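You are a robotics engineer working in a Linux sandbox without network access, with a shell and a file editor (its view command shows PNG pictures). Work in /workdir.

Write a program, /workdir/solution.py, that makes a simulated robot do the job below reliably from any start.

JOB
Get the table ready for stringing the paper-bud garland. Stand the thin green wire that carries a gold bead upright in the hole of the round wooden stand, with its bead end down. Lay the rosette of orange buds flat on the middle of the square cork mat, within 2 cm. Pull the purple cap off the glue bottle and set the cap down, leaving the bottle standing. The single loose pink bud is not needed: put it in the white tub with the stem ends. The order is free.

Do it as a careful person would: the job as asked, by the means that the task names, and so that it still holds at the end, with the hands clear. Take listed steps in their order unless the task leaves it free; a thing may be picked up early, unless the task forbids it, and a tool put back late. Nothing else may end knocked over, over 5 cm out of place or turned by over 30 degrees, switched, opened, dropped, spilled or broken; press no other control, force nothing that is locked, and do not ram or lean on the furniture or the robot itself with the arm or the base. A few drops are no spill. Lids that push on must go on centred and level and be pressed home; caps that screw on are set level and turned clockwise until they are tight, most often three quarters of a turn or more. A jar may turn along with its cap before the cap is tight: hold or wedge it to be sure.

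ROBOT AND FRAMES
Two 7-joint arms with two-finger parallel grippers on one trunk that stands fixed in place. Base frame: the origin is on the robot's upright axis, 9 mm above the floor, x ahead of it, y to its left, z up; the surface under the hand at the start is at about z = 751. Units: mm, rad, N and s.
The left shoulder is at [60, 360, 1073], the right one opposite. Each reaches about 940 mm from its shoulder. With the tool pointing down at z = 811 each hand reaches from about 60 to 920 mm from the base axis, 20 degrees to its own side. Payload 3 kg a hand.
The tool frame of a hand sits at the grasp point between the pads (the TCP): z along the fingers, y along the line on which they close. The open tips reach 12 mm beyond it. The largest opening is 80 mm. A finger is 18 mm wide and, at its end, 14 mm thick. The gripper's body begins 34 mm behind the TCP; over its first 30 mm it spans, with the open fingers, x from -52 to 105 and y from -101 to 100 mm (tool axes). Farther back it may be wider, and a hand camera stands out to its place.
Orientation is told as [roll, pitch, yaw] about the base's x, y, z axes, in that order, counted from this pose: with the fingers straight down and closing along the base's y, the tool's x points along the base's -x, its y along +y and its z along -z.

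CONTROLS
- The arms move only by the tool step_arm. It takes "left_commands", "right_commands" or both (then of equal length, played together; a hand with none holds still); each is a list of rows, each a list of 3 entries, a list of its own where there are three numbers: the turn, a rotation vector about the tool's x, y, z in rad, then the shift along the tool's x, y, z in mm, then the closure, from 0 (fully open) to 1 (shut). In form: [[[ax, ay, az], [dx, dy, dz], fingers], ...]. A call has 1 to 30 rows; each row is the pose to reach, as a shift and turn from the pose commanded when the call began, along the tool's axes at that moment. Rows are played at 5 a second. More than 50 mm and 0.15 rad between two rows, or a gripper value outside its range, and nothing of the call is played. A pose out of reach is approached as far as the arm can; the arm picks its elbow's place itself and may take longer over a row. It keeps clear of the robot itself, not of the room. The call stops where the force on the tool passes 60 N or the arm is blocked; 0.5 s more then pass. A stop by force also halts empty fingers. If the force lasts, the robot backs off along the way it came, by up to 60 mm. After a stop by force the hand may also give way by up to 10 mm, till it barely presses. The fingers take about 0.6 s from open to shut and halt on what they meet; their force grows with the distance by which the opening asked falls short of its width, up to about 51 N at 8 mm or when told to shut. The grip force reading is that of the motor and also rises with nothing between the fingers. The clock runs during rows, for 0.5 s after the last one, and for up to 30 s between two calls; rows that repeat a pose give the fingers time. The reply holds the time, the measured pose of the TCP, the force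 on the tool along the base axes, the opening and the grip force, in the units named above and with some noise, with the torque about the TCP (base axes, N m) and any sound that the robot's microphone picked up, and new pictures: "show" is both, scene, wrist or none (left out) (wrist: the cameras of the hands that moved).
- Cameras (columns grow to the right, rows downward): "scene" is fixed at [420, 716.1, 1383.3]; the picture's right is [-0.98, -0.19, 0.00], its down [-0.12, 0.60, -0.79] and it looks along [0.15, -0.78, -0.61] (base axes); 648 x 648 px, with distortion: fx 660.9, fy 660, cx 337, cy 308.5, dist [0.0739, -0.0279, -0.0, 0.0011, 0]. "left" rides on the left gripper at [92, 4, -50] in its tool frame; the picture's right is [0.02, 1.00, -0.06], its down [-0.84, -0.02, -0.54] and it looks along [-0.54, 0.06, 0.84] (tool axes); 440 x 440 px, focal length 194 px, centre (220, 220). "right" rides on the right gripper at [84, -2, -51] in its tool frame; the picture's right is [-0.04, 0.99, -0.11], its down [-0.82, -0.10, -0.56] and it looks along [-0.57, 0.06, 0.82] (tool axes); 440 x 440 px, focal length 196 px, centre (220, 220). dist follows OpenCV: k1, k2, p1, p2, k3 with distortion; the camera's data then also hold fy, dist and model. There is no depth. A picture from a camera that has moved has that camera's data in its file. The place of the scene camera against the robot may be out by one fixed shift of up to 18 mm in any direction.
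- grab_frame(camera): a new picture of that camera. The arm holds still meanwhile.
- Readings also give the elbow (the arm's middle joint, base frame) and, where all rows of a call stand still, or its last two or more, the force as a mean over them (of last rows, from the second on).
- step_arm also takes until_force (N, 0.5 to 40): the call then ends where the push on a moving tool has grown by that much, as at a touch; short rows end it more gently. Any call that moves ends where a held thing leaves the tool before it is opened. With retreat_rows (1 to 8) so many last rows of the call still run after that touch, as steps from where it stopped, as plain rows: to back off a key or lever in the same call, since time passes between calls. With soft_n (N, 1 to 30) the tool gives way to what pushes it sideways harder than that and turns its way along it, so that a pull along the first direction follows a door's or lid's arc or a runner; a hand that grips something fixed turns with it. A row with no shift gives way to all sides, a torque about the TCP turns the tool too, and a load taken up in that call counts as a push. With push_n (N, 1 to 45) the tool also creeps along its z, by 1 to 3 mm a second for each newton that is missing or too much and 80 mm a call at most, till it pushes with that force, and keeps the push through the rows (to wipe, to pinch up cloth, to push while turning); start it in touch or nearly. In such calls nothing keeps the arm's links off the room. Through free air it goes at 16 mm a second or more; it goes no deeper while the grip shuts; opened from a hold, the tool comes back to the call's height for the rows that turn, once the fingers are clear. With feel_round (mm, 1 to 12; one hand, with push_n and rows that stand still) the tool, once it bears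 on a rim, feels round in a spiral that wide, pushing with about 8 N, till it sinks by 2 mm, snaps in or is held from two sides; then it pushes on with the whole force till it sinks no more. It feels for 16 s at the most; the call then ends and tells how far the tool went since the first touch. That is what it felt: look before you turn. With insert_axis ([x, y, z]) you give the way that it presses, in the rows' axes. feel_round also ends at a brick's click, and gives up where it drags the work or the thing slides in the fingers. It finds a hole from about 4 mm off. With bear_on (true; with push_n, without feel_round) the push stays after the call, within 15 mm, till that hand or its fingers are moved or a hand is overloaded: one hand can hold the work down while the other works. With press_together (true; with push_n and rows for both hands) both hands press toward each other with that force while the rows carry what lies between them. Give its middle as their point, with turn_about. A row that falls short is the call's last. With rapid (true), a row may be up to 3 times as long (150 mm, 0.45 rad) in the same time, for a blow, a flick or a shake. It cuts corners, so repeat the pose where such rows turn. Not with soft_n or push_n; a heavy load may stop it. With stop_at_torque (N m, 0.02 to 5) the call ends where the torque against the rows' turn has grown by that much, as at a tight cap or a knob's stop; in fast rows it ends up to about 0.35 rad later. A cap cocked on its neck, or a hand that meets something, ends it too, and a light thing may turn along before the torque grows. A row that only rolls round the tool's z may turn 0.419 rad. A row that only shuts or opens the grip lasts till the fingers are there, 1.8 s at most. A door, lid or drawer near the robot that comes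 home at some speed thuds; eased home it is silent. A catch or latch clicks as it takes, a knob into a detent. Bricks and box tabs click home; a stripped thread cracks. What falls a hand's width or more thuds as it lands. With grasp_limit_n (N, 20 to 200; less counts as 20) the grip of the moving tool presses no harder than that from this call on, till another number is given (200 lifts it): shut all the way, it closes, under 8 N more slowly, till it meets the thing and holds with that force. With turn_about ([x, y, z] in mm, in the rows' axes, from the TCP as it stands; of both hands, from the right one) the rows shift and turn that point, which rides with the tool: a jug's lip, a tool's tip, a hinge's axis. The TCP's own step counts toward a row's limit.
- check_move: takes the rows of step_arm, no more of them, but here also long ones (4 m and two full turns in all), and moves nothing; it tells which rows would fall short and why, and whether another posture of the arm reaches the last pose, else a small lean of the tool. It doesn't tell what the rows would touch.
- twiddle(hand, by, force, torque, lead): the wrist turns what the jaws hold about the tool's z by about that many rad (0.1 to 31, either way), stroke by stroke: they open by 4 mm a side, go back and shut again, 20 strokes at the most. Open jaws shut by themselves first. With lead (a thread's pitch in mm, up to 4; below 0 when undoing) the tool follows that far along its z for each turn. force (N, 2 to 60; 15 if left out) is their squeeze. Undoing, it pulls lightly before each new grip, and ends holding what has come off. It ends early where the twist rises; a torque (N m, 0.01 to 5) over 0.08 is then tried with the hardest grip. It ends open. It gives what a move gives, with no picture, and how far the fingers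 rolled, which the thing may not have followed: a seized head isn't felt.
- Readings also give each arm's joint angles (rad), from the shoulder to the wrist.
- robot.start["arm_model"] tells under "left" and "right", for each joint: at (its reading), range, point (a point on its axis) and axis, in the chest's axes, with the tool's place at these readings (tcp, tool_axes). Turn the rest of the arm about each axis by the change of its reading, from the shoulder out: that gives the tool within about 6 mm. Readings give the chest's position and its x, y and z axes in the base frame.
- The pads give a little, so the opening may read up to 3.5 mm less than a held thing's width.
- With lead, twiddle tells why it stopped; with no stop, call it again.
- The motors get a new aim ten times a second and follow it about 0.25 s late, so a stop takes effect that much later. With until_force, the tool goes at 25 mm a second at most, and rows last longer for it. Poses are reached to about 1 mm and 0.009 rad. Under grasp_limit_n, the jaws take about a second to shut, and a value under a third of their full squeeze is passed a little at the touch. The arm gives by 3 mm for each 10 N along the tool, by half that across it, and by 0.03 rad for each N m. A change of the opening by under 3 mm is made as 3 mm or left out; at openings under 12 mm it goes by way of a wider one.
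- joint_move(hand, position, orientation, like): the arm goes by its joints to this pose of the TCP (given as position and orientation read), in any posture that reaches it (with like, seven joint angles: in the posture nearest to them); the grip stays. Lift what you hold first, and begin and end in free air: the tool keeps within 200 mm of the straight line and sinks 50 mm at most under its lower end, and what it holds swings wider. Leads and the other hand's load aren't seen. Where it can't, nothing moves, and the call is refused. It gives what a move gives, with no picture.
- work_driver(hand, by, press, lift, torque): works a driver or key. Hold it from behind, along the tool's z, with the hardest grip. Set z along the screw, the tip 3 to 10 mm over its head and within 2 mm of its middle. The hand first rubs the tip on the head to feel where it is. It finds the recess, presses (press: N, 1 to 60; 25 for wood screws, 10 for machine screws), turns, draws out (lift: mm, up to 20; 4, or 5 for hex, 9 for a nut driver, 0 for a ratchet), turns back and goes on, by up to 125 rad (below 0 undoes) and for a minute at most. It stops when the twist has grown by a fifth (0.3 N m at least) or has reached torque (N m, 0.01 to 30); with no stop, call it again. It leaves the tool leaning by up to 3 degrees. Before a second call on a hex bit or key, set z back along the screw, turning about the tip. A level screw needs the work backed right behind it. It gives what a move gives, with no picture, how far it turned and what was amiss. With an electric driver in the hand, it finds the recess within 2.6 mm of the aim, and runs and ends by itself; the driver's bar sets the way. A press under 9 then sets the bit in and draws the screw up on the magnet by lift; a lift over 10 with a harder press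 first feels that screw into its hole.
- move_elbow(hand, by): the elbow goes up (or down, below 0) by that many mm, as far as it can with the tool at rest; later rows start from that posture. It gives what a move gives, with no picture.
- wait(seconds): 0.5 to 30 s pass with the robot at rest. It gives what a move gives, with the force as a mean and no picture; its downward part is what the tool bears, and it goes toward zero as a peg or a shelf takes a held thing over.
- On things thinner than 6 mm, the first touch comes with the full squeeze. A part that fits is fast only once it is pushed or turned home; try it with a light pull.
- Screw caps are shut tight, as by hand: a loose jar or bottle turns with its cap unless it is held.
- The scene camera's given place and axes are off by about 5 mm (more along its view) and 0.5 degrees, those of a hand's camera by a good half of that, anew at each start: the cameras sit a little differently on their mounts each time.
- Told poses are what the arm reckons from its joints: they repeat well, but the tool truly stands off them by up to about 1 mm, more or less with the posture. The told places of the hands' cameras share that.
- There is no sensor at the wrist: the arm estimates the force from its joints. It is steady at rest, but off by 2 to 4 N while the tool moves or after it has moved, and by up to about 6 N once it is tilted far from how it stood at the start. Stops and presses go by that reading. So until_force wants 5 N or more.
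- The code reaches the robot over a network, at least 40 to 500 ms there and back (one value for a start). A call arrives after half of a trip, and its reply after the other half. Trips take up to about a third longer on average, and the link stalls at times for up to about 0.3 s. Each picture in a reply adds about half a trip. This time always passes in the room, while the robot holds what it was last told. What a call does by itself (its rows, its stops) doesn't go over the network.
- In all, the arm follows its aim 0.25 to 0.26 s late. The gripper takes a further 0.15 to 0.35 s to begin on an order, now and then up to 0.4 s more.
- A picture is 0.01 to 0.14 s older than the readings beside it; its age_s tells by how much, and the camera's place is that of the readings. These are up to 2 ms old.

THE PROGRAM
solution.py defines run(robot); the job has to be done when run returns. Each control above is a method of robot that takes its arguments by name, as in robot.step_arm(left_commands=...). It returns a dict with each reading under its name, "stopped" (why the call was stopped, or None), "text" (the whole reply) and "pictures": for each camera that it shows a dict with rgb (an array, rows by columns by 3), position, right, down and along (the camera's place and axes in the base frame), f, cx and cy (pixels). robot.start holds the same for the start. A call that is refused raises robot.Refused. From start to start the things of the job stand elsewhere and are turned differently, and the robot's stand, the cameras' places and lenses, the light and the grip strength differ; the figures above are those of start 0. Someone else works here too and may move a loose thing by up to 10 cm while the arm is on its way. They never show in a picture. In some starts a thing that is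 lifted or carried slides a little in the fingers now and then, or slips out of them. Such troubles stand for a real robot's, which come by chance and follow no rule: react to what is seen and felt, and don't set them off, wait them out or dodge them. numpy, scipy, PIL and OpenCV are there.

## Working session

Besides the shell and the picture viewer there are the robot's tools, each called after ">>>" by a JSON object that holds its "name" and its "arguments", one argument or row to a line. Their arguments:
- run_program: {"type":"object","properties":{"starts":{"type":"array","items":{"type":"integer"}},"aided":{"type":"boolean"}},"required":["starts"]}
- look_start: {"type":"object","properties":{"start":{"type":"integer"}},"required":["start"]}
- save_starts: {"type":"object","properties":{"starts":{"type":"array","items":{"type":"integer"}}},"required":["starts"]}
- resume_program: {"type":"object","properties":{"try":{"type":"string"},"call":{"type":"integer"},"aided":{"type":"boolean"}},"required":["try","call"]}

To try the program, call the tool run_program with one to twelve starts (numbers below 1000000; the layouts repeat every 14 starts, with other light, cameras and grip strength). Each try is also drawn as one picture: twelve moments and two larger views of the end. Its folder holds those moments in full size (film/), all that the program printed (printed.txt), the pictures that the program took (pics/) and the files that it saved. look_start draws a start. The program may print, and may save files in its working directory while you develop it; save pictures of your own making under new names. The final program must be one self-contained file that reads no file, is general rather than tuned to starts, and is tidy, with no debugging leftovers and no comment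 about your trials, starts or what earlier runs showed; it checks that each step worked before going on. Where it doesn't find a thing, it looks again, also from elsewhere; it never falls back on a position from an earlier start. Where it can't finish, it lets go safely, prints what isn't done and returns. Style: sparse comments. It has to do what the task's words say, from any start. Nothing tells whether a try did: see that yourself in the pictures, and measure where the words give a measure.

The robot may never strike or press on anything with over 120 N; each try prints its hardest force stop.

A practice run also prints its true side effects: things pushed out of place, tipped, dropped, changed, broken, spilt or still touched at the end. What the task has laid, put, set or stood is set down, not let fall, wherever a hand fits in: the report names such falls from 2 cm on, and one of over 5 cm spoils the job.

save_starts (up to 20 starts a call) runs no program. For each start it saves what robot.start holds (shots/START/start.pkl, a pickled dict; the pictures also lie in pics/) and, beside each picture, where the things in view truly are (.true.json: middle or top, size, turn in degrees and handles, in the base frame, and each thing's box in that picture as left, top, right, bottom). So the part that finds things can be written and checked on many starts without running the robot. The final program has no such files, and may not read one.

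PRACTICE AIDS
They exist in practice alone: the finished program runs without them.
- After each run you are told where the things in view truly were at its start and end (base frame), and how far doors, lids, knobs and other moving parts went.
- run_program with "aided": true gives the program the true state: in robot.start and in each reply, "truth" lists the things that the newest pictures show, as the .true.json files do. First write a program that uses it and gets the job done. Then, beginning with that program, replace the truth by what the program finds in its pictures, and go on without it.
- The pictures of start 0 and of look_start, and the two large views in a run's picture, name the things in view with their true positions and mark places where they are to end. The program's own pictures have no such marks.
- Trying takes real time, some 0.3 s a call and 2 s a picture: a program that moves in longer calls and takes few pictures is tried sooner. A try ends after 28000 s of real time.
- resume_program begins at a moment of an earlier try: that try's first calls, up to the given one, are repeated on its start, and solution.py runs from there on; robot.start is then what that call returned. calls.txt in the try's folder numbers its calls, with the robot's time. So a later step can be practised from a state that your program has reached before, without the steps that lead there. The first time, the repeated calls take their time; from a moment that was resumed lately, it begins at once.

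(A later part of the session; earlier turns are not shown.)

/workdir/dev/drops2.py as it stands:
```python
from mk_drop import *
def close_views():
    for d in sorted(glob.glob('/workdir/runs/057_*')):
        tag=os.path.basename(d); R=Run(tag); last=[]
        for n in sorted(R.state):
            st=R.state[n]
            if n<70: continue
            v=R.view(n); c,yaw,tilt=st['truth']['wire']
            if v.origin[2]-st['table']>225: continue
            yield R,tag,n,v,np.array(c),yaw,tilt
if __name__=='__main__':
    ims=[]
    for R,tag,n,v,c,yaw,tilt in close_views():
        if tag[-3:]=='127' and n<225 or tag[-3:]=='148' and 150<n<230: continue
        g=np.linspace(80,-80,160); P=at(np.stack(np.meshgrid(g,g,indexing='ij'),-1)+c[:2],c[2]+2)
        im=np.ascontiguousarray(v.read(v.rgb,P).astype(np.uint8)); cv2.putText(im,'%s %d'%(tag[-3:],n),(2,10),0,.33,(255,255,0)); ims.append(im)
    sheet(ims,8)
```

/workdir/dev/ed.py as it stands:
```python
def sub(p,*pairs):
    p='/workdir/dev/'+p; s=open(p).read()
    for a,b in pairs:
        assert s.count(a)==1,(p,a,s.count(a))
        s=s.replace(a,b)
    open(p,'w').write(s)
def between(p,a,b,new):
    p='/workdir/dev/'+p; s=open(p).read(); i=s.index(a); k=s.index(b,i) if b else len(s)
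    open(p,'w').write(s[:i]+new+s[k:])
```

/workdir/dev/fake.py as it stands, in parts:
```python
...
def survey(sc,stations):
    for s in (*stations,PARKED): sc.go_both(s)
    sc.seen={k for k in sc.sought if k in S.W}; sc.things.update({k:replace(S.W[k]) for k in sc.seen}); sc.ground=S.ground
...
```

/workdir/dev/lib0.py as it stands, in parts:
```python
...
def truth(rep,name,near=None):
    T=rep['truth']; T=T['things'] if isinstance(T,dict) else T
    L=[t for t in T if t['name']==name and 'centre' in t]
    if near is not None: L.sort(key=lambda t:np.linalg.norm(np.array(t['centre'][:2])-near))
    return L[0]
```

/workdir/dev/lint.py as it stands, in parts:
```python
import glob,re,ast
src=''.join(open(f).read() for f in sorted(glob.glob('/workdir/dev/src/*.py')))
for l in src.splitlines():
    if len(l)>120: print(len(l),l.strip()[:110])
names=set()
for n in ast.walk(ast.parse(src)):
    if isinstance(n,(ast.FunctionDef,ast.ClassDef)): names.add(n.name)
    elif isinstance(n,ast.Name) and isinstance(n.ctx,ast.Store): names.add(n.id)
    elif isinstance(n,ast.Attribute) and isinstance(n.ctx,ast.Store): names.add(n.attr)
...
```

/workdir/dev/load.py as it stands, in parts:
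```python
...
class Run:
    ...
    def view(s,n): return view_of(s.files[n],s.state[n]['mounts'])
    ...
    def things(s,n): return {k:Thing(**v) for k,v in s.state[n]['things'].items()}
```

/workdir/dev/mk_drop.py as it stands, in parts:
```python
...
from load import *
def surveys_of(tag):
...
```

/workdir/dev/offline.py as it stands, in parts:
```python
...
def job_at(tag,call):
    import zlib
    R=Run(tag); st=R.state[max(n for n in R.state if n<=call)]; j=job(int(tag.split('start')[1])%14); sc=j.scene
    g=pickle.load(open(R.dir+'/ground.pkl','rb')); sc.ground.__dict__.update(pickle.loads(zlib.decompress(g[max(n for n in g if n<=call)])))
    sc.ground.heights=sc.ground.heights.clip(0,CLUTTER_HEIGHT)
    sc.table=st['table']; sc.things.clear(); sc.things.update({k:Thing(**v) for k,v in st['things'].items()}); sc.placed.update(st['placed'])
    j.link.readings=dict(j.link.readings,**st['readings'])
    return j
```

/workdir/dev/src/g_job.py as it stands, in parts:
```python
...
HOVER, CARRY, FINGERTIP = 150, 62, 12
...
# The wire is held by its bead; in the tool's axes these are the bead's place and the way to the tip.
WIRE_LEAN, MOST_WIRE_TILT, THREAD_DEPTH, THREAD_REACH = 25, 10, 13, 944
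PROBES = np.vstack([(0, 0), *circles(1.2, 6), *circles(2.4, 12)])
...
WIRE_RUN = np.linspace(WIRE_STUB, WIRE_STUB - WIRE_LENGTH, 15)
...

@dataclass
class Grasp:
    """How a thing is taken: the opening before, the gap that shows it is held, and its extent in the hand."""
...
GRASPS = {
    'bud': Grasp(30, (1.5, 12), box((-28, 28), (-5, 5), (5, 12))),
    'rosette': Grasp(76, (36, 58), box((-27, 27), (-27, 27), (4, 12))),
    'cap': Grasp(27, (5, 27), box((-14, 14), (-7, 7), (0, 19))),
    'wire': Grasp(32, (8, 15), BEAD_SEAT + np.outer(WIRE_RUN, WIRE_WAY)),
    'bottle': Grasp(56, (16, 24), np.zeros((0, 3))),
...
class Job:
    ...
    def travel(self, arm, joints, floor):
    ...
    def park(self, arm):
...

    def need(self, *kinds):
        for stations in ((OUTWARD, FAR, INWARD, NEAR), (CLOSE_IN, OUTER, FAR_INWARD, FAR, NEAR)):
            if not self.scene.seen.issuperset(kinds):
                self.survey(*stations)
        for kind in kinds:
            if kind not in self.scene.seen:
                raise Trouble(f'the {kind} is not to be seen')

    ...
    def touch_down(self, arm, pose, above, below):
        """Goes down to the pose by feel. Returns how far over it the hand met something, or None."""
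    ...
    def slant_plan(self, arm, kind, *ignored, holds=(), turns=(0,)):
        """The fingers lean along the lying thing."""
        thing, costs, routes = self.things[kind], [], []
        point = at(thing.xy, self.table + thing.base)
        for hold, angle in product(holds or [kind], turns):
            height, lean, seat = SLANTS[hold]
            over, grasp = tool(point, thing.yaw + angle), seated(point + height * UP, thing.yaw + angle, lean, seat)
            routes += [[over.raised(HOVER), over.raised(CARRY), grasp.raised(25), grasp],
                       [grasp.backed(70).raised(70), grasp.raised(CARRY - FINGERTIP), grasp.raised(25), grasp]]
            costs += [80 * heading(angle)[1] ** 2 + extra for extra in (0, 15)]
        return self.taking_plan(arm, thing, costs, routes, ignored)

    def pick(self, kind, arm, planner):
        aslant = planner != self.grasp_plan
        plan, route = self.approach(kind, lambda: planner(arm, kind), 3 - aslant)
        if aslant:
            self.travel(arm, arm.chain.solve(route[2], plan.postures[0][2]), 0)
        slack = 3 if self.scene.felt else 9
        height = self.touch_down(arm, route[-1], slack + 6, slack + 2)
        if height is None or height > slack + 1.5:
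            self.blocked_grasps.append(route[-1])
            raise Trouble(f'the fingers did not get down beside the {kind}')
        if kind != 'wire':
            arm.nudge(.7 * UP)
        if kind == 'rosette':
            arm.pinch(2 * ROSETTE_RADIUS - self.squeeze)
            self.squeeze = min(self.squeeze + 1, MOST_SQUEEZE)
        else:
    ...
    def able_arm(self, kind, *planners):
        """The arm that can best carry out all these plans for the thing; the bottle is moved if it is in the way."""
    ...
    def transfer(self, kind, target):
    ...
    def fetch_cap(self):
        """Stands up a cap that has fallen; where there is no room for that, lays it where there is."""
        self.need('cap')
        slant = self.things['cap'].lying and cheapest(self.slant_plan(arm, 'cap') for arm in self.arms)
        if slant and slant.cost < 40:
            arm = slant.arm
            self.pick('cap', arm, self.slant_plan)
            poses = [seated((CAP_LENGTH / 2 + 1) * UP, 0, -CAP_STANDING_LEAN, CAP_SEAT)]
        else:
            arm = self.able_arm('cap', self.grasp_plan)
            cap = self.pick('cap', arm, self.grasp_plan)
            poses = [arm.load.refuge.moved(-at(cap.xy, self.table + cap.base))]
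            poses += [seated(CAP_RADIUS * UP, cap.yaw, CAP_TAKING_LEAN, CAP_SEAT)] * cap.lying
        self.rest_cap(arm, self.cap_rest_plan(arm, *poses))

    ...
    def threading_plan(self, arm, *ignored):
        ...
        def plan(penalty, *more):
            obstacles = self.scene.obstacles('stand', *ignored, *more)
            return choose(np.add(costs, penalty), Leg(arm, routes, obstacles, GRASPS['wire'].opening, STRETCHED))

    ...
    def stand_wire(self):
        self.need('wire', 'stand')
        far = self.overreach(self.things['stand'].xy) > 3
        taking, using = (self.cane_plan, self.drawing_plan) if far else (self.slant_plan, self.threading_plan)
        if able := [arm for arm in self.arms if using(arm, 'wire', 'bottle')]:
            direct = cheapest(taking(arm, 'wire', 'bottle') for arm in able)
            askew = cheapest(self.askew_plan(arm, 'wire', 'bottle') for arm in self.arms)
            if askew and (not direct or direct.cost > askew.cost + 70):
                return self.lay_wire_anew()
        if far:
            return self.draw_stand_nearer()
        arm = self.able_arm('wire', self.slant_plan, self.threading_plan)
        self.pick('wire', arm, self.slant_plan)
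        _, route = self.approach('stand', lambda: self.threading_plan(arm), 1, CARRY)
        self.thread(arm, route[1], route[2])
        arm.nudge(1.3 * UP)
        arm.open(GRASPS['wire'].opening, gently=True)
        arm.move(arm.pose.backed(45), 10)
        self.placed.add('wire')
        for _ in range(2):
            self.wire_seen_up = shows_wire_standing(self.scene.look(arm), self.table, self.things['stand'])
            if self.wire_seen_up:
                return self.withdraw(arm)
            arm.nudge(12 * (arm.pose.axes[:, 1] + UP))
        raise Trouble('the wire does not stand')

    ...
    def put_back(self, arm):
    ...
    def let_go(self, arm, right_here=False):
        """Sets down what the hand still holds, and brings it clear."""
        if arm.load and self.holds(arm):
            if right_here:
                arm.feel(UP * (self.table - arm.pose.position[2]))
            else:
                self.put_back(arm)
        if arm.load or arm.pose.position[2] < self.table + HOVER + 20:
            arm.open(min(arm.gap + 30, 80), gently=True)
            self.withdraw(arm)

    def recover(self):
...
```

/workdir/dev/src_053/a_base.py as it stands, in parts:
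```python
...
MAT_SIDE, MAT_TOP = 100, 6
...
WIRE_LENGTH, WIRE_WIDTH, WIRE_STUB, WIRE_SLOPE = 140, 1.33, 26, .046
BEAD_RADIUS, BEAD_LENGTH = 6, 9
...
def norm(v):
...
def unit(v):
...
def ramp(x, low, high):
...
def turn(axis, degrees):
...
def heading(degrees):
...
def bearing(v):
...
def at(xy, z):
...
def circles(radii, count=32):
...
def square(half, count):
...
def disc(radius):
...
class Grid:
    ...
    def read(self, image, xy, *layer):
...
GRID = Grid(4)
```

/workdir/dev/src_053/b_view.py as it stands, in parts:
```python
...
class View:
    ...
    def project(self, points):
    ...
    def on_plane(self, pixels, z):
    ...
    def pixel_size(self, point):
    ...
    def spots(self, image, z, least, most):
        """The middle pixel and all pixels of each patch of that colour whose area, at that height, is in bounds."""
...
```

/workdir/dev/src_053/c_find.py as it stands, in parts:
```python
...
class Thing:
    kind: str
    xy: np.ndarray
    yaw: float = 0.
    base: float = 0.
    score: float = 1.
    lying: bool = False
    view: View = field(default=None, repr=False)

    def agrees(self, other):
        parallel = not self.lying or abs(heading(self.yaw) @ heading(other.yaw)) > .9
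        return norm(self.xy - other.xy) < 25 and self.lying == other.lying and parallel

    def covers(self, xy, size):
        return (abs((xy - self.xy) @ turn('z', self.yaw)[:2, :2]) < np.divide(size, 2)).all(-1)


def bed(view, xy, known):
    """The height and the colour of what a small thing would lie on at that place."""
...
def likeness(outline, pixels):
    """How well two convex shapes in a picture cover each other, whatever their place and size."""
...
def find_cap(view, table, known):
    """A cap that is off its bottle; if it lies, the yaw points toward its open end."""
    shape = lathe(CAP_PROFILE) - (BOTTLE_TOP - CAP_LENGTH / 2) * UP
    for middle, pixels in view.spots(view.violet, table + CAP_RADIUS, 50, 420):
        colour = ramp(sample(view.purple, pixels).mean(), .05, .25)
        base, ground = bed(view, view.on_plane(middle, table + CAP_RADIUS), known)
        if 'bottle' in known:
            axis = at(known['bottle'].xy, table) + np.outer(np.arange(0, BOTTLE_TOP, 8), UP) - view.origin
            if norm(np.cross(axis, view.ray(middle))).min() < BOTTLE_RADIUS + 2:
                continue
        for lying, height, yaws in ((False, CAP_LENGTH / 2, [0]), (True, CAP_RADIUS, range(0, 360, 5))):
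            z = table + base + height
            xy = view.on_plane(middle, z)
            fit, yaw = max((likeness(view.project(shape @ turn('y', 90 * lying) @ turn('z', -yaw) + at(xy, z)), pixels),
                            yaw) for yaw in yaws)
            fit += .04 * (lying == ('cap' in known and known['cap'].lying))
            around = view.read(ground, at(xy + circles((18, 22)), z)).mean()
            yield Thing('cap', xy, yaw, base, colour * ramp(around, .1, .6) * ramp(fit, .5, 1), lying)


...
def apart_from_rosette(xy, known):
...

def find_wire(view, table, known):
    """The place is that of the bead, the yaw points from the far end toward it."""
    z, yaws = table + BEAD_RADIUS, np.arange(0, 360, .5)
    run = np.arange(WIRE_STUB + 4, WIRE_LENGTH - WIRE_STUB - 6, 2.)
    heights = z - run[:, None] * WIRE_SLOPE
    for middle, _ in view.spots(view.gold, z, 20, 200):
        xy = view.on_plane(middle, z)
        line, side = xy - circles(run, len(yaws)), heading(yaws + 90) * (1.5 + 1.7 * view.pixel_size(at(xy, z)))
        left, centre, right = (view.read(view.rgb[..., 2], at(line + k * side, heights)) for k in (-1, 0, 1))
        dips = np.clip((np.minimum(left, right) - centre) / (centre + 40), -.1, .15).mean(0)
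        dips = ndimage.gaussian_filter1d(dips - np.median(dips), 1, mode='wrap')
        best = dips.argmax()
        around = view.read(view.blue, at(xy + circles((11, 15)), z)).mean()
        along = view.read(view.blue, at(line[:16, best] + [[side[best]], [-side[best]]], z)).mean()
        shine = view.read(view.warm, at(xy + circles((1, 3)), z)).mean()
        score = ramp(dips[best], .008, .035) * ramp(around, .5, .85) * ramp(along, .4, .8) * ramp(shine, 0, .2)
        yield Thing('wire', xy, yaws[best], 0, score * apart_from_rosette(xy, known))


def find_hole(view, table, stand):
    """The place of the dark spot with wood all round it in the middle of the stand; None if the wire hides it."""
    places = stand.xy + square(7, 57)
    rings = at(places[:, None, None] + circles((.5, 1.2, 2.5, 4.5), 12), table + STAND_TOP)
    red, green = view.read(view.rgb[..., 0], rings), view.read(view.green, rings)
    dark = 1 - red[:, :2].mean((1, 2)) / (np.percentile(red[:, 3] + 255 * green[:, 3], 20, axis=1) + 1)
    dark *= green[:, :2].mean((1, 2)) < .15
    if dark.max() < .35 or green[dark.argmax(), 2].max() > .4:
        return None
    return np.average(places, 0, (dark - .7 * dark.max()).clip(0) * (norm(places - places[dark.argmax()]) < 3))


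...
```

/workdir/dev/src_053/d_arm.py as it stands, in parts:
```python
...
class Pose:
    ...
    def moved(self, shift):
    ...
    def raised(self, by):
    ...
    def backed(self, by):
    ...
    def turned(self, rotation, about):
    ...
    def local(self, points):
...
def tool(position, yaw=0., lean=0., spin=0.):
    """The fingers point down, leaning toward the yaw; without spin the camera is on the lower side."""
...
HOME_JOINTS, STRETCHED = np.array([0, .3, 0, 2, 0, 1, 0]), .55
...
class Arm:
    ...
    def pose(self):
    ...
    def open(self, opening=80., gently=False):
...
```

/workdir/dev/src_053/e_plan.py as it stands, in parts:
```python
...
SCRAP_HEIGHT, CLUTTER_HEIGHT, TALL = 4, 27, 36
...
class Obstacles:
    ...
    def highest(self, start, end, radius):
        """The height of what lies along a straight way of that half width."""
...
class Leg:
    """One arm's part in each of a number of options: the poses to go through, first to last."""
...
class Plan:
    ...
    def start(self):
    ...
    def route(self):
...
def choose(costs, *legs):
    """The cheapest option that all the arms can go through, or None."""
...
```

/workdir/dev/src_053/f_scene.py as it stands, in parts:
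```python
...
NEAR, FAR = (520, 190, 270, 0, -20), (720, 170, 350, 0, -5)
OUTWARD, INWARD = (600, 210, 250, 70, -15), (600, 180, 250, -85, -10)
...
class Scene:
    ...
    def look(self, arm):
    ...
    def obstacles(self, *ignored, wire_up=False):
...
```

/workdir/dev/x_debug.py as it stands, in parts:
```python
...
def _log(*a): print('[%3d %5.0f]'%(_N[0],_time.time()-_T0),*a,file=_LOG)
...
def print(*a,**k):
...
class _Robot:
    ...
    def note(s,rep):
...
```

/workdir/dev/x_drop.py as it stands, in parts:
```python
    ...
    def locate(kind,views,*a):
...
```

View /workdir/view/a.png

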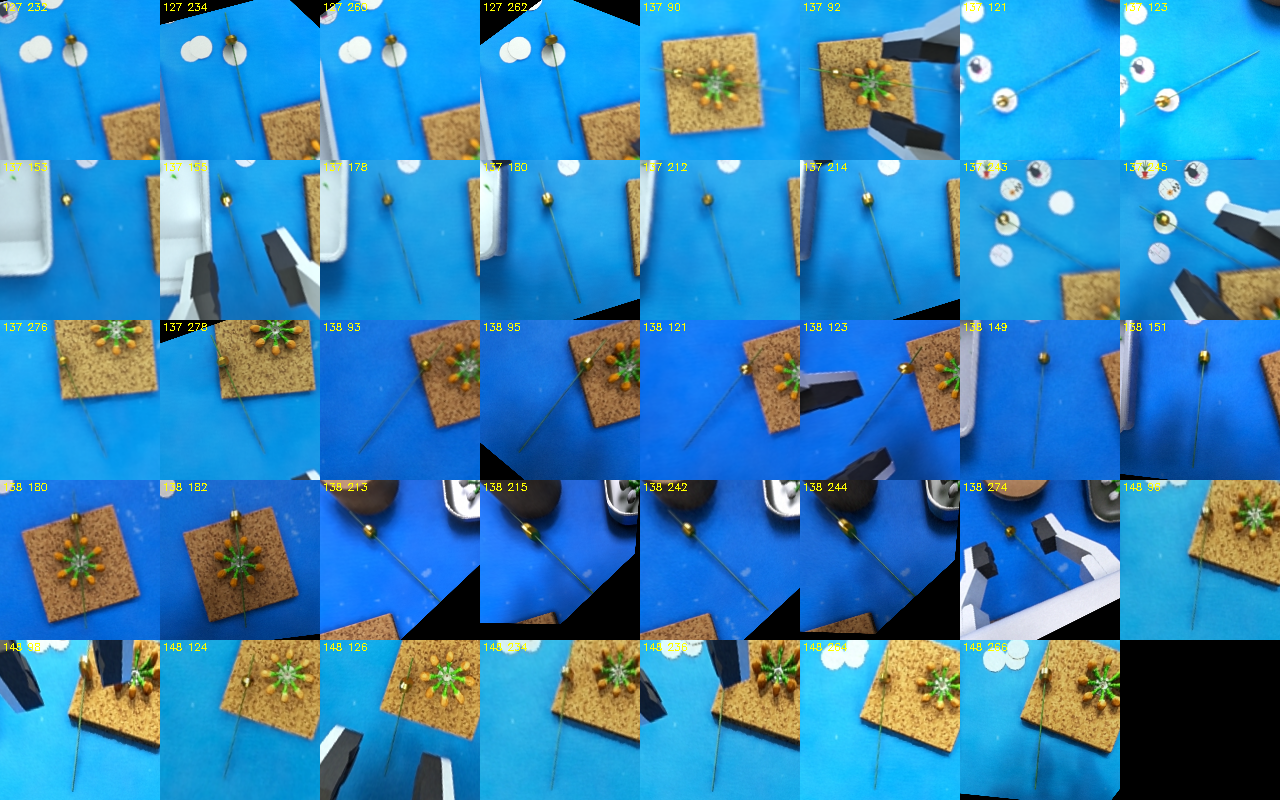

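```bash
cd /workdir/dev && cat > ev_stray.py <<'E'
from drops2 import *
import time
def stray(view,table,known):
    grid=(known['wire'].xy+square(150,201)).reshape(201,201,2)
    light,warm=(view.read(image,at(grid,table+BEAD_RADIUS)) for image in (view.light,view.warm))
    usual=cv2.medianBlur(light.astype(np.uint8),17)
    odd=cv2.GaussianBlur(abs(light-usual)/(usual+30.),(0,0),2.2)*cv2.GaussianBlur(warm,(0,0),1.5)
    odd*=apart_from_rosette(grid,known)*(odd>=cv2.dilate(odd,disc(3)))
    bright=view.rgb[...,::2].max(2)
    run=np.r_[-24:-8:2.,10:112:2.,120:140:2.]; yaws=np.arange(0,360,.5)
    for k in np.argsort(-odd,None)[:12]:
        pixel=view.project(at(grid.reshape(-1,2)[k],table+BEAD_RADIUS))
        base,_=bed(view,view.on_plane(pixel,table+BEAD_RADIUS+MAT_TOP),known)
        z=table+base+BEAD_RADIUS; xy=view.on_plane(pixel,z)
        line, side = xy - circles(run, len(yaws)), heading(yaws + 90) * (1.2 + 1.5 * view.pixel_size(at(xy, z)))
        left, centre, right = (view.read(bright, at(line + k * side, z-run[:,None]*WIRE_SLOPE)) for k in (-1, 0, 1))
        d = np.clip((np.minimum(left, right) - centre) / (centre + 40), -.1, .15)
        parts=[ndimage.gaussian_filter1d(d[m].mean(0)-np.median(d[m].mean(0)),1,mode='wrap') for m in (run<0,(run>0)&(run<115),run>115)]
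        dips=parts[1]+.25*parts[0]-.4*parts[2].clip(0)
        b=dips.argmax()
        yield xy,yaws[b],base,odd.flat[k],dips[b],[p[b] for p in parts]
if __name__=='__main__':
  for R,tag,n,v,c,yaw,tilt in close_views():
    if tag[-3:]=='127' and n<225 or tag[-3:]=='148' and 150<n<230: continue
    known=R.things(n); known['wire']=Thing('wire',c[:2]+(30,20)); t=time.time()
    S=sorted(stray(v,R.state[n]['table'],known),key=lambda s:-s[4]*np.sqrt(s[3]))
    def err(s):
        u=heading(yaw+90); u=u*np.sign(u@(s[0]-c[:2])); e=s[0]-c[:2]-43*u
        return np.array([e@u,np.cross(at(u,0.),at(e,0.))[2],(s[1]-bearing(u)+180)%360-180])
    wrong=[s for s in S if norm(err(s)[:2])>8]
    print(tag[-3:],n,err(S[0]).round(),S[0][2],'odd %.2f dip %.3f'%S[0][3:5],'| wrong odd %.2f dip %.3f'%wrong[0][3:5],err(wrong[0]).round())
E
python ev_stray.py
```

```text
127 232 [-2. -3. -4.] 0 odd 0.20 dip 0.067 | wrong odd 0.09 dip 0.045 [  1.  54. -88.]
127 234 [-2. -3. -4.] 0 odd 0.21 dip 0.067 | wrong odd 0.09 dip 0.049 [ 12.  11. -10.]
127 260 [-2. -3. -4.] 0 odd 0.19 dip 0.065 | wrong odd 0.08 dip 0.038 [ 3. 51.  2.]
127 262 [-2. -3. -4.] 0 odd 0.26 dip 0.084 | wrong odd 0.12 dip 0.046 [ 14.   8. -12.]
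137 90 [-1.  0. -1.] 6 odd 0.20 dip 0.048 | wrong odd 0.09 dip 0.041 [-24. -36. 106.]
137 92 [-41.  39. -83.] 6 odd 0.16 dip 0.052 | wrong odd 0.16 dip 0.052 [-41.  39. -83.]
137 121 [-1.  1. -1.] 0 odd 0.22 dip 0.114 | wrong odd 0.09 dip 0.031 [-17.  88.  65.]
137 123 [-2.  1. -0.] 0 odd 0.22 dip 0.130 | wrong odd 0.11 dip 0.036 [ -6.  77. -20.]
137 153 [-0.  3.  3.] 0 odd 0.24 dip 0.127 | wrong odd 0.09 dip 0.060 [-14. -79. -11.]
137 155 [-2.  3.  3.] 0 odd 0.23 dip 0.131 | wrong odd 0.16 dip 0.085 [-11.  68. -10.]
137 178 [-1.  2.  2.] 0 odd 0.11 dip 0.134 | wrong odd 0.15 dip 0.048 [ 15.  95. -90.]
137 180 [-1.  2.  2.] 0 odd 0.22 dip 0.158 | wrong odd 0.15 dip 0.048 [-42. -76.  -2.]
137 212 [-2.  3.  4.] 0 odd 0.11 dip 0.137 | wrong odd 0.15 dip 0.050 [ 17. 115. -92.]
137 214 [-1.  2.  4.] 0 odd 0.22 dip 0.160 | wrong odd 0.15 dip 0.065 [-15. -79.  -9.]
137 243 [-2.  1.  2.] 0 odd 0.17 dip 0.072 | wrong odd 0.09 dip 0.061 [62. 34. 36.]
137 245 [-4.  4.  4.] 0 odd 0.26 dip 0.075 | wrong odd 0.10 dip 0.088 [31.  5.  5.]
137 276 [-9.  3.  6.] 6 odd 0.16 dip 0.102 | wrong odd 0.16 dip 0.102 [-9.  3.  6.]
137 278 [  -9.    6. -166.] 6 odd 0.19 dip 0.029 | wrong odd 0.19 dip 0.029 [  -9.    6. -166.]
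138 93 [-1.  1.  1.] 6 odd 0.24 dip 0.087 | wrong odd 0.10 dip 0.070 [ 5. 17. 52.]
138 95 [4. 2. 1.] 6 odd 0.34 dip 0.113 | wrong odd 0.17 dip 0.040 [-9. -3. -2.]
138 121 [-14.  31.  50.] 6 odd 0.29 dip 0.151 | wrong odd 0.29 dip 0.151 [-14.  31.  50.]
138 123 [-13.  31.  52.] 6 odd 0.29 dip 0.170 | wrong odd 0.29 dip 0.170 [-13.  31.  52.]
138 149 [-1.  0.  0.] 0 odd 0.19 dip 0.152 | wrong odd 0.12 dip 0.043 [ -20.  -69. -172.]
138 151 [-1.  0.  0.] 0 odd 0.26 dip 0.168 | wrong odd 0.19 dip 0.046 [-41. -78.  34.]
138 180 [-6. -1. -3.] 6 odd 0.28 dip 0.083 | wrong odd 0.12 dip 0.060 [  4.  26. -73.]
138 182 [-5. -1. -3.] 6 odd 0.33 dip 0.101 | wrong odd 0.10 dip 0.041 [-23. -20.  26.]
138 213 [-0. -0. -2.] 0 odd 0.38 dip 0.122 | wrong odd 0.11 dip 0.036 [-19. -78. -38.]
138 215 [ 2. -0. -2.] 0 odd 0.66 dip 0.085 | wrong odd 0.25 dip 0.027 [ 63. -77. 148.]
138 242 [ 3. -2. -3.] 0 odd 0.48 dip 0.069 | wrong odd 0.23 dip 0.031 [ 42. -66. 143.]
138 244 [ 8. -1. -2.] 0 odd 0.65 dip 0.094 | wrong odd 0.65 dip 0.094 [ 8. -1. -2.]
138 274 [-1.  1. -0.] 0 odd 0.19 dip 0.128 | wrong odd 0.14 dip 0.044 [-29. 126.  64.]
148 96 [ -6. -20. -26.] 6 odd 0.35 dip 0.127 | wrong odd 0.35 dip 0.127 [ -6. -20. -26.]
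148 98 [-40.   5.  54.] 6 odd 0.27 dip 0.048 | wrong odd 0.27 dip 0.048 [-40.   5.  54.]
148 124 [-3.  2.  2.] 6 odd 0.31 dip 0.096 | wrong odd 0.12 dip 0.103 [-26.   3.   4.]
148 126 [-6.  4.  4.] 6 odd 0.31 dip 0.179 | wrong odd 0.13 dip 0.057 [ -27.    5. -169.]
148 234 [ -3.  -9. -11.] 6 odd 0.35 dip 0.143 | wrong odd 0.35 dip 0.143 [ -3.  -9. -11.]
148 236 [-36.  -6.  70.] 0 odd 0.29 dip 0.050 | wrong odd 0.29 dip 0.050 [-36.  -6.  70.]
148 264 [-6.  0.  2.] 6 odd 0.31 dip 0.127 | wrong odd 0.21 dip 0.059 [-29.  35. -97.]
148 266 [-4. -1.  1.] 6 odd 0.38 dip 0.148 | wrong odd 0.24 dip 0.052 [-30.  31. -97.]
```

```bash
cd /workdir/dev && python - <<'E'
from ed import *
between('ev_stray.py',"    def err(s):","    wrong=","""    def err(s):
        u=heading(s[1]); e=s[0]-43*u-c[:2]
        return np.array([e@u,e@heading(s[1]+90)])
""")
sub('ev_stray.py',("    print(tag[-3:]","    if S[0][2] or norm(err(S[0]))>3: print(tag[-3:]"))
E
python ev_stray.py
```

```text
137 90 [-1.  1.] 6 odd 0.20 dip 0.048 | wrong odd 0.09 dip 0.041 [-83.  -8.]
137 92 [-82.   7.] 6 odd 0.16 dip 0.052 | wrong odd 0.16 dip 0.052 [-82.   7.]
137 245 [-4.  1.] 0 odd 0.26 dip 0.075 | wrong odd 0.10 dip 0.088 [32. -1.]
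137 276 [-8. -1.] 6 odd 0.16 dip 0.102 | wrong odd 0.16 dip 0.102 [-8. -1.]
137 278 [-77.   3.] 6 odd 0.19 dip 0.029 | wrong odd 0.19 dip 0.029 [-77.   3.]
138 93 [-1.  1.] 6 odd 0.24 dip 0.087 | wrong odd 0.10 dip 0.070 [ -0. -28.]
138 95 [4. 1.] 6 odd 0.34 dip 0.113 | wrong odd 0.17 dip 0.040 [-9. -1.]
138 121 [-1. -2.] 6 odd 0.29 dip 0.151 | wrong odd 0.10 dip 0.082 [25. -2.]
138 123 [-0. -4.] 6 odd 0.29 dip 0.170 | wrong odd 0.13 dip 0.104 [22. -3.]
138 180 [-6.  1.] 6 odd 0.28 dip 0.083 | wrong odd 0.12 dip 0.060 [-54.  52.]
138 182 [-5.  1.] 6 odd 0.33 dip 0.101 | wrong odd 0.10 dip 0.041 [-33. -27.]
138 242 [3. 1.] 0 odd 0.48 dip 0.069 | wrong odd 0.23 dip 0.031 [-151.    1.]
138 244 [8. 1.] 0 odd 0.65 dip 0.094 | wrong odd 0.65 dip 0.094 [8. 1.]
148 96 [-1. -1.] 6 odd 0.35 dip 0.127 | wrong odd 0.23 dip 0.059 [18.  4.]
148 98 [-38.   0.] 6 odd 0.27 dip 0.048 | wrong odd 0.27 dip 0.048 [-38.   0.]
148 124 [-3.  1.] 6 odd 0.31 dip 0.096 | wrong odd 0.12 dip 0.103 [-26.   2.]
148 126 [-6.  2.] 6 odd 0.31 dip 0.179 | wrong odd 0.13 dip 0.057 [-60.  -2.]
148 234 [-2. -2.] 6 odd 0.35 dip 0.143 | wrong odd 0.24 dip 0.065 [36.  4.]
148 236 [-46.  -9.] 0 odd 0.29 dip 0.050 | wrong odd 0.29 dip 0.050 [-46.  -9.]
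148 264 [-6. -1.] 6 odd 0.31 dip 0.127 | wrong odd 0.21 dip 0.059 [-79.  10.]
148 266 [-4. -2.] 6 odd 0.38 dip 0.148 | wrong odd 0.24 dip 0.052 [-75.  10.]
```

```bash
cd /workdir/dev && python - <<'E'
from ed import *
import re,glob
between('src/c_find.py','def find_wire(view, table, known):','def find_hole(','''def thin_lines(view, image, bead, first, last):
    """How clearly a thin dark line runs toward the bead, between those distances from it, at each of the yaws."""
    run = np.arange(first, last, 2.)
    line = at(bead[:2] - circles(run, len(FINE_YAWS)), bead[2] - run[:, None] * WIRE_SLOPE)
    side = at(heading(FINE_YAWS + 90), 0.) * (1.5 + 1.7 * view.pixel_size(bead))
    left, centre, right = (view.read(image, line + k * side) for k in (-1, 0, 1))
    dips = np.clip((np.minimum(left, right) - centre) / (centre + 40), -.1, .15).mean(0)
    return ndimage.gaussian_filter1d(dips - np.median(dips), 1, mode='wrap')


def wires_on_cloth(view, table, known):
    z = table + BEAD_RADIUS
    for middle, _ in view.spots(view.gold, z, 20, 200):
        xy = view.on_plane(middle, z)
        dips = thin_lines(view, view.rgb[..., 2], at(xy, z), WIRE_STUB + 4, WIRE_LENGTH - WIRE_STUB - 6)
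        yaw = FINE_YAWS[dips.argmax()]
        line = xy - np.outer(np.arange(30, 62, 2), heading(yaw))
        side = heading(yaw + 90) * (1.5 + 1.7 * view.pixel_size(at(xy, z)))
        around = view.read(view.blue, at(xy + circles((11, 15)), z)).mean()
        along = view.read(view.blue, at([line + side, line - side], z)).mean()
        shine = view.read(view.warm, at(xy + circles((1, 3)), z)).mean()
        score = ramp(dips.max(), .008, .035) * ramp(around, .5, .85) * ramp(along, .4, .8) * ramp(shine, 0, .2)
        yield Thing('wire', xy, yaw, 0, score * apart_from_rosette(xy, known))


def fallen_wires(view, table, known):
    """Wires on any ground near the last known place: a warm patch of strong contrast, with a line through it."""
    last, end = known['wire'], WIRE_LENGTH - WIRE_STUB
    places = (last.xy + square(150, 201)).reshape(201, 201, 2)
    light, warm = (view.read(image, at(places, table + BEAD_RADIUS)) for image in (view.light, view.warm))
    usual = cv2.medianBlur(light.astype(np.uint8), 17)
    odd = cv2.GaussianBlur(abs(light - usual) / (usual + 30.), (0, 0), 2.2) * cv2.GaussianBlur(warm, (0, 0), 1.5)
    odd *= (odd >= cv2.dilate(odd, disc(3))) & (norm(places - last.xy) < (30 if last.score else 150))
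    odd *= apart_from_rosette(places, known)
    not_green = view.rgb[..., ::2].max(2)
    for k in np.argsort(-odd, None)[:min(12, np.count_nonzero(odd > .08))]:
        pixel = view.project(at(places.reshape(-1, 2)[k], table + BEAD_RADIUS))
        base, _ = bed(view, view.on_plane(pixel, table + MAT_TOP + BEAD_RADIUS), known)
        z = table + base + BEAD_RADIUS
        xy = view.on_plane(pixel, z)
        stub, shaft, beyond = (thin_lines(view, not_green, at(xy, z), *stretch)
                               for stretch in ((2 - WIRE_STUB, -8), (10, end - 2), (end + 6, end + 26)))
        dips = shaft + .25 * stub - .4 * beyond.clip(0)
        yield Thing('wire', xy, FINE_YAWS[dips.argmax()], base, .74 * np.tanh(36 * dips.max() * odd.flat[k] ** .5), True)


def find_wire(view, table, known):
    """The place is that of the bead, the yaw points from the far end toward it."""
    found = list(wires_on_cloth(view, table, known))
    if 'wire' in known and view.origin[2] < table + 235 and not any(wire.score > .45 for wire in found):
        return sorted(fallen_wires(view, table, known), key=lambda wire: wire.score)[-1:]
    return found


''')
sub('src/c_find.py',("@dataclass\nclass Thing:","FINE_YAWS = np.arange(0, 360, .5)\n\n\n@dataclass\nclass Thing:"))
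sub('src/g_job.py',
('''    def need(self, *kinds):
''','''    def look_closely(self, kind):
        """Looks from four sides round the place where the thing was last."""
        self.things[kind].score, place, views = 0, at(self.things[kind].xy, self.table), []
        arm = min(self.arms, key=lambda arm: norm(place - arm.chain.shoulder))
        for spin in (-90, 0, 90, 180):
            routes = [[tool(place, bearing(place - arm.chain.shoulder), lean, spin).backed(HOVER - 15)]
                      for lean in (0, 20, 40)]
            if plan := choose((0, 10, 20), Leg(arm, routes, self.scene.obstacles(), arm.opening)):
                self.travel(arm, plan.start, HOVER)
                views.append(self.scene.look(arm))
        self.park(arm)
        if self.scene.locate(kind, views, 200):
            self.scene.seen.add(kind)

    def need(self, *kinds):
        for kind in kinds:
            if kind in self.things.keys() - self.scene.seen - {'bottle'}:
                self.look_closely(kind)
'''),
('''                self.put_back(arm)
''','''                self.put_back(arm)
        elif arm.load:
            self.things[arm.load.kind] = Thing(arm.load.kind, arm.pose.position[:2], score=0, lying=True)
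'''),
("""            routes += [[over.raised(HOVER), over.raised(CARRY), grasp.raised(25), grasp],
                       [grasp.backed(70).raised(70), grasp.raised(CARRY - FINGERTIP), grasp.raised(25), grasp]]
            costs += [80 * heading(angle)[1] ** 2 + extra for extra in (0, 15)]
""","""            routes += [[over.raised(HOVER), over.raised(CARRY), grasp.raised(TALL + 4), grasp],
                       [grasp.backed(70).raised(70), grasp.raised(CARRY - FINGERTIP), grasp.raised(TALL + 4), grasp]]
            costs += [80 * heading(angle)[1] ** 2 + abs(lean) / 5 + extra for extra in (0, 15)]
"""),
("""        height = self.touch_down(arm, route[-1], slack + 6, slack + 2)
""","""        beside = self.scene.obstacles(kind).highest(*[route[-1].position[:2]] * 2, arm.opening / 2 + 18)
        height = self.touch_down(arm, route[-1], slack + 6 + min(beside, TALL), slack + 2)
"""),
("if slant and slant.cost < 40:","if slant and slant.cost < 46:"),
("'wire': Grasp(32,","'wire': Grasp(25,"),
("Leg(arm, routes, obstacles, GRASPS['wire'].opening, STRETCHED)","Leg(arm, routes, obstacles, WIRE_RELEASE, STRETCHED)"),
("arm.open(GRASPS['wire'].opening, gently=True)","arm.open(WIRE_RELEASE, gently=True)"),
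("WIRE_LEAN, MOST_WIRE_TILT, THREAD_DEPTH, THREAD_REACH = 25, 10, 13, 944","WIRE_LEAN, MOST_WIRE_TILT, THREAD_DEPTH, THREAD_REACH, WIRE_RELEASE = 25, 10, 13, 944, 32"),
("if askew and (not direct or direct.cost > askew.cost + 70):","if askew and (self.things['wire'].lying or not direct or direct.cost > askew.cost + 80):"))
E
cd ..; python dev/lint.py; grep -n "lying" dev/src/*.py | wc -l; sed -n 1,200p dev/fake.py
```

```text
121 yield Thing('wire', xy, FINE_YAWS[dips.argmax()], base, .74 * np.tanh(36 * dips.max() * odd.flat[k] ** .5), Tr
unused: ['__getitem__']
17
"""fake.py FROM TO [v]: the job's logic on made-up layouts with a purely kinematic robot"""
import os; os.environ['OMP_NUM_THREADS']=os.environ['OPENBLAS_NUM_THREADS']='1'
import sys,time,traceback,copy; sys.path.insert(0,'/workdir/dev')
from offline import *
cv2.setNumThreads(1)
REL={k:np.array([things_of(G[l][0])[k].xy-things_of(G[l][0])['tub'].xy for l in range(14)]) for k in('stand','bottle','rosette','bud')}
RAD={'stand':35,'bottle':20,'rosette':27,'bud':22}
def layout(seed):
    rng=np.random.default_rng(seed); lay=seed%14; T,g=G[lay]; W=things_of(T); g=copy.deepcopy(g)
    if seed>=14:
        c=np.rint((rng.uniform((535,50),(735,295))-W['tub'].xy)/4).astype(int)
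        for k in g: g[k]=np.roll(g[k],(c[1],c[0]),(-2,-1))
        g['empty'][5:]|=ndimage.binary_fill_holes(g['empty'][0])
        for t in W.values(): t.xy=t.xy+4*c
        for k in REL: del W[k]
        gr=Ground.__new__(Ground); gr.__dict__.update(g)
        for k in REL:
            ob=Obstacles(gr,0,W.values())
            for _ in range(9999):
                xy=W['tub'].xy+REL[k][rng.integers(14)]+rng.normal(0,40,2)
                d=min(norm(np.r_[xy-(60,s*360),285]) for s in(-1,1))
                if GRID.read(ob.room,xy)>RAD[k]+GAP and d<975 and xy[0]>330: break
            W[k]=Thing(k,xy,rng.uniform(0,360)*(k in('bud','rosette')))
    return lay,T['white tub']['foot_top_z'][0],g,W
GAP=int(os.environ.get('GAP',15))
def play(self,rows,**o):
    r=self.readings=dict(self.readings); S.calls+=1
    for arm,rs in rows.items():
        P=arm.pose; q=arm.joints
        for k,(rot,sh,c) in enumerate(rs):
            if k<len(rs)-1 and norm(np.subtract(sh,rs[-1][1]))<40 and norm(np.subtract(rot,rs[-1][0]))<.1: continue
            goal=Pose(P.position+P.axes@sh,P.axes@Rotation.from_rotvec(rot).as_matrix())
            q=arm.chain.inverse(stack([goal]),q[None],16 if k==len(rs)-1 else 12)[0][0]
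        E=arm.chain.forward(q[None])[0][0]
        r[arm.side+'_position']=E.position; r[arm.side+'_joint angles']=q
        r[arm.side+'_orientation']=Rotation.from_matrix(E.axes@FINGERS_DOWN).as_euler('xyz'); r[arm.side+'_finger_gap']=max(80*(1-c),S.block.get(arm,0))
class S: pass
def swing(arm,q):
    r=arm.link.readings=dict(arm.link.readings); S.calls+=1; S.hops+=1; E=arm.chain.forward(q[None])[0][0]
    r[arm.side+'_position']=E.position; r[arm.side+'_joint angles']=q; r[arm.side+'_orientation']=Rotation.from_matrix(E.axes@FINGERS_DOWN).as_euler('xyz')
Arm.swing=swing
def shut(arm,force,opening=0.):
    h=arm.pose.position[2]-S.table; S.block[arm]=37 if 50<h<70 else 20 if 70<h<115 else 11
    arm.opening=opening; arm.play([arm.row()]); return arm.gap
_open=Arm.open
def opn(arm,*a,**k):
    S.block[arm]=0; L=arm.load
    if L:
        P=arm.pose
        if L.kind=='wire' and (P.axes@WIRE_WAY)[2]<-.99 and L.points is not CANE_POINTS: del S.W['wire']
        elif L.kind=='cap': S.W['cap']=Thing('cap',P.position[:2])
        else:
            t=S.W[L.kind]; xy=t.xy+(P.position-L.refuge.position)[:2]
            S.W[L.kind]=replace(t,xy=xy,base=6*(norm(xy-S.W['mat'].xy)<30)+3*(norm(xy-S.W['tub'].xy)<30))
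    _open(arm,*a,**k)
_move=Arm.move
def move(arm,goal,pace=40,**o):
    if pace==3 and arm.load and arm.load.kind=='wire':
        d=(goal.position-arm.pose.position)[:2]; S.W['stand']=replace(S.W['stand'],xy=S.W['stand'].xy+d-11*unit(d))
    _move(arm,goal,pace,**o)
def survey(sc,stations):
    for s in (*stations,PARKED): sc.go_both(s)
    sc.seen={k for k in sc.sought if k in S.W}; sc.things.update({k:replace(S.W[k]) for k in sc.seen}); sc.ground=S.ground
def check(sc,k,arm): sc.things[k]=replace(S.W[k]); return sc.things[k]
def touch_down(j,arm,pose,a,b): arm.move(pose.raised(a)); arm.move(pose); return 0.
Link.play=play; Arm.shut=shut; Arm.open=opn; Arm.move=move; Scene.survey=survey; Scene.check=check; Job.touch_down=touch_down
Scene.look=lambda *a:None; Job.holds=lambda *a:True; Arm.feel=lambda *a,**k:True; sol.shows_wire_standing=lambda *a:True
Job.cap_is_on=lambda j,arm: sys._getframe(1).f_code.co_name!='pull_cap'
Job.thread=lambda j,arm,beside,pose:(arm.move(beside),arm.move(pose.raised(-10)))
def one(seed,verbose=False):
    lay,S.table,g,S.W=layout(seed); S.block={}; S.calls=S.hops=0; S.ground=Ground.__new__(Ground); S.ground.__dict__.update(g); W0=dict(S.W)
    class Rb: start=pickle.load(open('/workdir/shots/%d/start.pkl'%lay,'rb')); wait=lambda seconds:j.link.readings|{'stopped':None}
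    j=Job(Rb); j.scene.table=S.table; j.scene.felt=True; out=[]; t=time.time()
    def pr(s):
        e=sys.exc_info()[2]; out.append(s.replace('Could not ','')+(' @'+'/'.join(f.name for f in traceback.extract_tb(e)[1:] if f.name[0]!='<') if e else ''))
    sol.print=pr
    try: j.do()
    except Exception: out.append('CRASH '+traceback.format_exc()[-400:])
    mv={k:int(norm(S.W[k].xy-W0[k].xy)) for k in('stand','bottle') if norm(S.W[k].xy-W0[k].xy)>1}
    print(seed,'OK' if out[-1].startswith('The table') else 'FAIL','%ds %d calls %d hops'%(time.time()-t,S.calls,S.hops),mv,*['\n     %dx %s'%(n,s) for s,n in Counter(out).items() if s[:8] not in('The tabl','Not done')],flush=True)
    return j,W0
def draw(seed,W=None):
    lay,table,g,W0=layout(seed); h=cv2.applyColorMap((g['heights']*9).clip(0,255).astype(np.uint8),cv2.COLORMAP_JET)[...,::-1].copy()
    for t in W0.values(): cv2.polylines(h,[footprint(t,1)],True,(255,0,255) if t.kind=='bottle' else (255,255,255))
    for t in (W or {}).values():
        if t.kind not in W0 or norm(t.xy-W0[t.kind].xy)>2: cv2.polylines(h,[footprint(t,1)],True,(0,255,0))
    im=cv2.resize(np.ascontiguousarray(h[70:330,50:250].transpose(1,0,2)[::-1,::-1]),None,fx=1.5,fy=1.5,interpolation=0); cv2.putText(im,str(seed),(5,290),0,.7,(255,255,0),2); return im
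if __name__=='__main__':
    if sys.argv[1]=='draw': sheet([draw(int(s)) for s in sys.argv[2:]],3)
    elif sys.argv[1]=='these':
        for s in sys.argv[2:]: one(int(s))
    else:
        for seed in range(int(sys.argv[1]),int(sys.argv[2])): one(seed)
```

```bash
cd /workdir && sed -i -E 's/\.lying/.fallen/g; s/lying=/fallen=/g; s/lying: bool/fallen: bool/; s/for lying, height/for fallen, height/; s/90 \* lying/90 * fallen/; s/\(lying == /(fallen == /; s/, lying\)$/, fallen)/' dev/src/*.py && sed -i 's/t\.lying/t.fallen/' dev/x_debug.py && sed -i "s/Thing(\*\*v)/Thing(**{a.replace('lying','fallen'):b for a,b in v.items()})/" dev/load.py dev/offline.py dev/mkres.py && python - <<'E'
import sys; sys.path.insert(0,'dev')
from ed import *
sub('src/c_find.py',("""        yield Thing('wire', xy, FINE_YAWS[dips.argmax()], base, .74 * np.tanh(36 * dips.max() * odd.flat[k] ** .5), True)
""","""        score = .74 * np.tanh(36 * dips.max() * np.sqrt(odd.flat[k]))
        yield Thing('wire', xy, FINE_YAWS[dips.argmax()], base, score, fallen=True)
"""),
("""            fit, yaw = max((likeness(view.project(shape @ turn('y', 90 * fallen) @ turn('z', -yaw) + at(xy, z)), pixels),
                            yaw) for yaw in yaws)
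""","""            laid = shape @ turn('y', 90 * fallen)
            fit, yaw = max((likeness(view.project(laid @ turn('z', -yaw) + at(xy, z)), pixels), yaw) for yaw in yaws)
"""))
sub('fake.py',("Scene.look=lambda *a:None;","Scene.look=lambda *a:None; Job.collar_in_picture=lambda *a:np.zeros(2);"),
("t=S.W[L.kind]; xy=t.xy+(P.position-L.refuge.position)[:2]","t=S.W[L.kind]; xy=P.position[:2] if L.kind=='bottle' else t.xy+(P.position-L.refuge.position)[:2]; t=replace(t,yaw=t.yaw+bearing(P.axes[:,1])-bearing(L.refuge.axes[:,1]))"))
E
grep -n "lying" dev/src/*.py | cut -c1-120; python dev/lint.py; cat > dev/x_drop.py <<'E'
def run(robot):
    r=_Robot(robot); r.note(robot.start); j=Job(r); _JOB.append(j); sc=j.scene
    rng=np.random.default_rng(int(robot.start['left_position'][0]*10))
    try:
        j.survey(NEAR,OUTWARD,FAR,INWARD); j.transfer('rosette','mat'); j.survey()
        m,t,s=(j.things[k].xy for k in('mat','tub','stand'))
        d=GRID.xy[sc.ground.heights==SCRAP_HEIGHT]; d=d[norm(d-(m+t)/2)<170]; d=d[np.argsort(d[:,0])[:len(d)//2]]
        u=unit(m-t)
        T=[m-38*u+rng.normal(0,6,2),d[rng.integers(len(d))],m+(36,0)+rng.normal(0,6,2),s-50*unit(s-(60,0)),t+72*u,d[rng.integers(len(d))],t+20*u,m+rng.normal(0,14,2),np.array([480.,0])]
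        for k,xy in enumerate(T):
          for attempt in range(4):
            ok=False
            try:
                j.need('wire'); w=j.things['wire']; _log('WIRE ERR',k,w.xy-43*heading(w.yaw)-r.truth['wire'][0][:2],w.base,w.fallen,r.truth['wire'])
                arm=j.able_arm('wire',j.askew_plan); w=j.pick('wire',arm,j.askew_plan)
                arm.load.points=arm.load.refuge.local(at(w.xy+np.outer(WIRE_RUN,heading(w.yaw)),j.table+w.base))
                P=arm.load.refuge.moved(-at(w.xy,w.base)); yaws=rng.normal(0,45,12)
                p=choose(np.arange(12)*3,Leg(arm,[[P.turned(turn('z',y-w.yaw),0.).moved(at(xy,60.))] for y in yaws],sc.obstacles(),30,STRETCHED))
                if p: j.travel(arm,p.start,CARRY); L=arm.load; arm.open(50); arm.load=L; _log('DROPPED',k,xy)
                ok=True
            except Trouble as e: print('Could not',k,e)
            j.recover(); j.survey()
            if ok: break
          else: break
    finally: _pickle.dump(_PICS,open('state.pkl','wb')); _pickle.dump(_GROUNDS,open('ground.pkl','wb'))
E
python dev/mk.py x_debug x_drop
```

```text
dev/src/g_job.py:264:        """The fingers lean along the lying thing."""
unused: ['__getitem__']
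2095 lines
```

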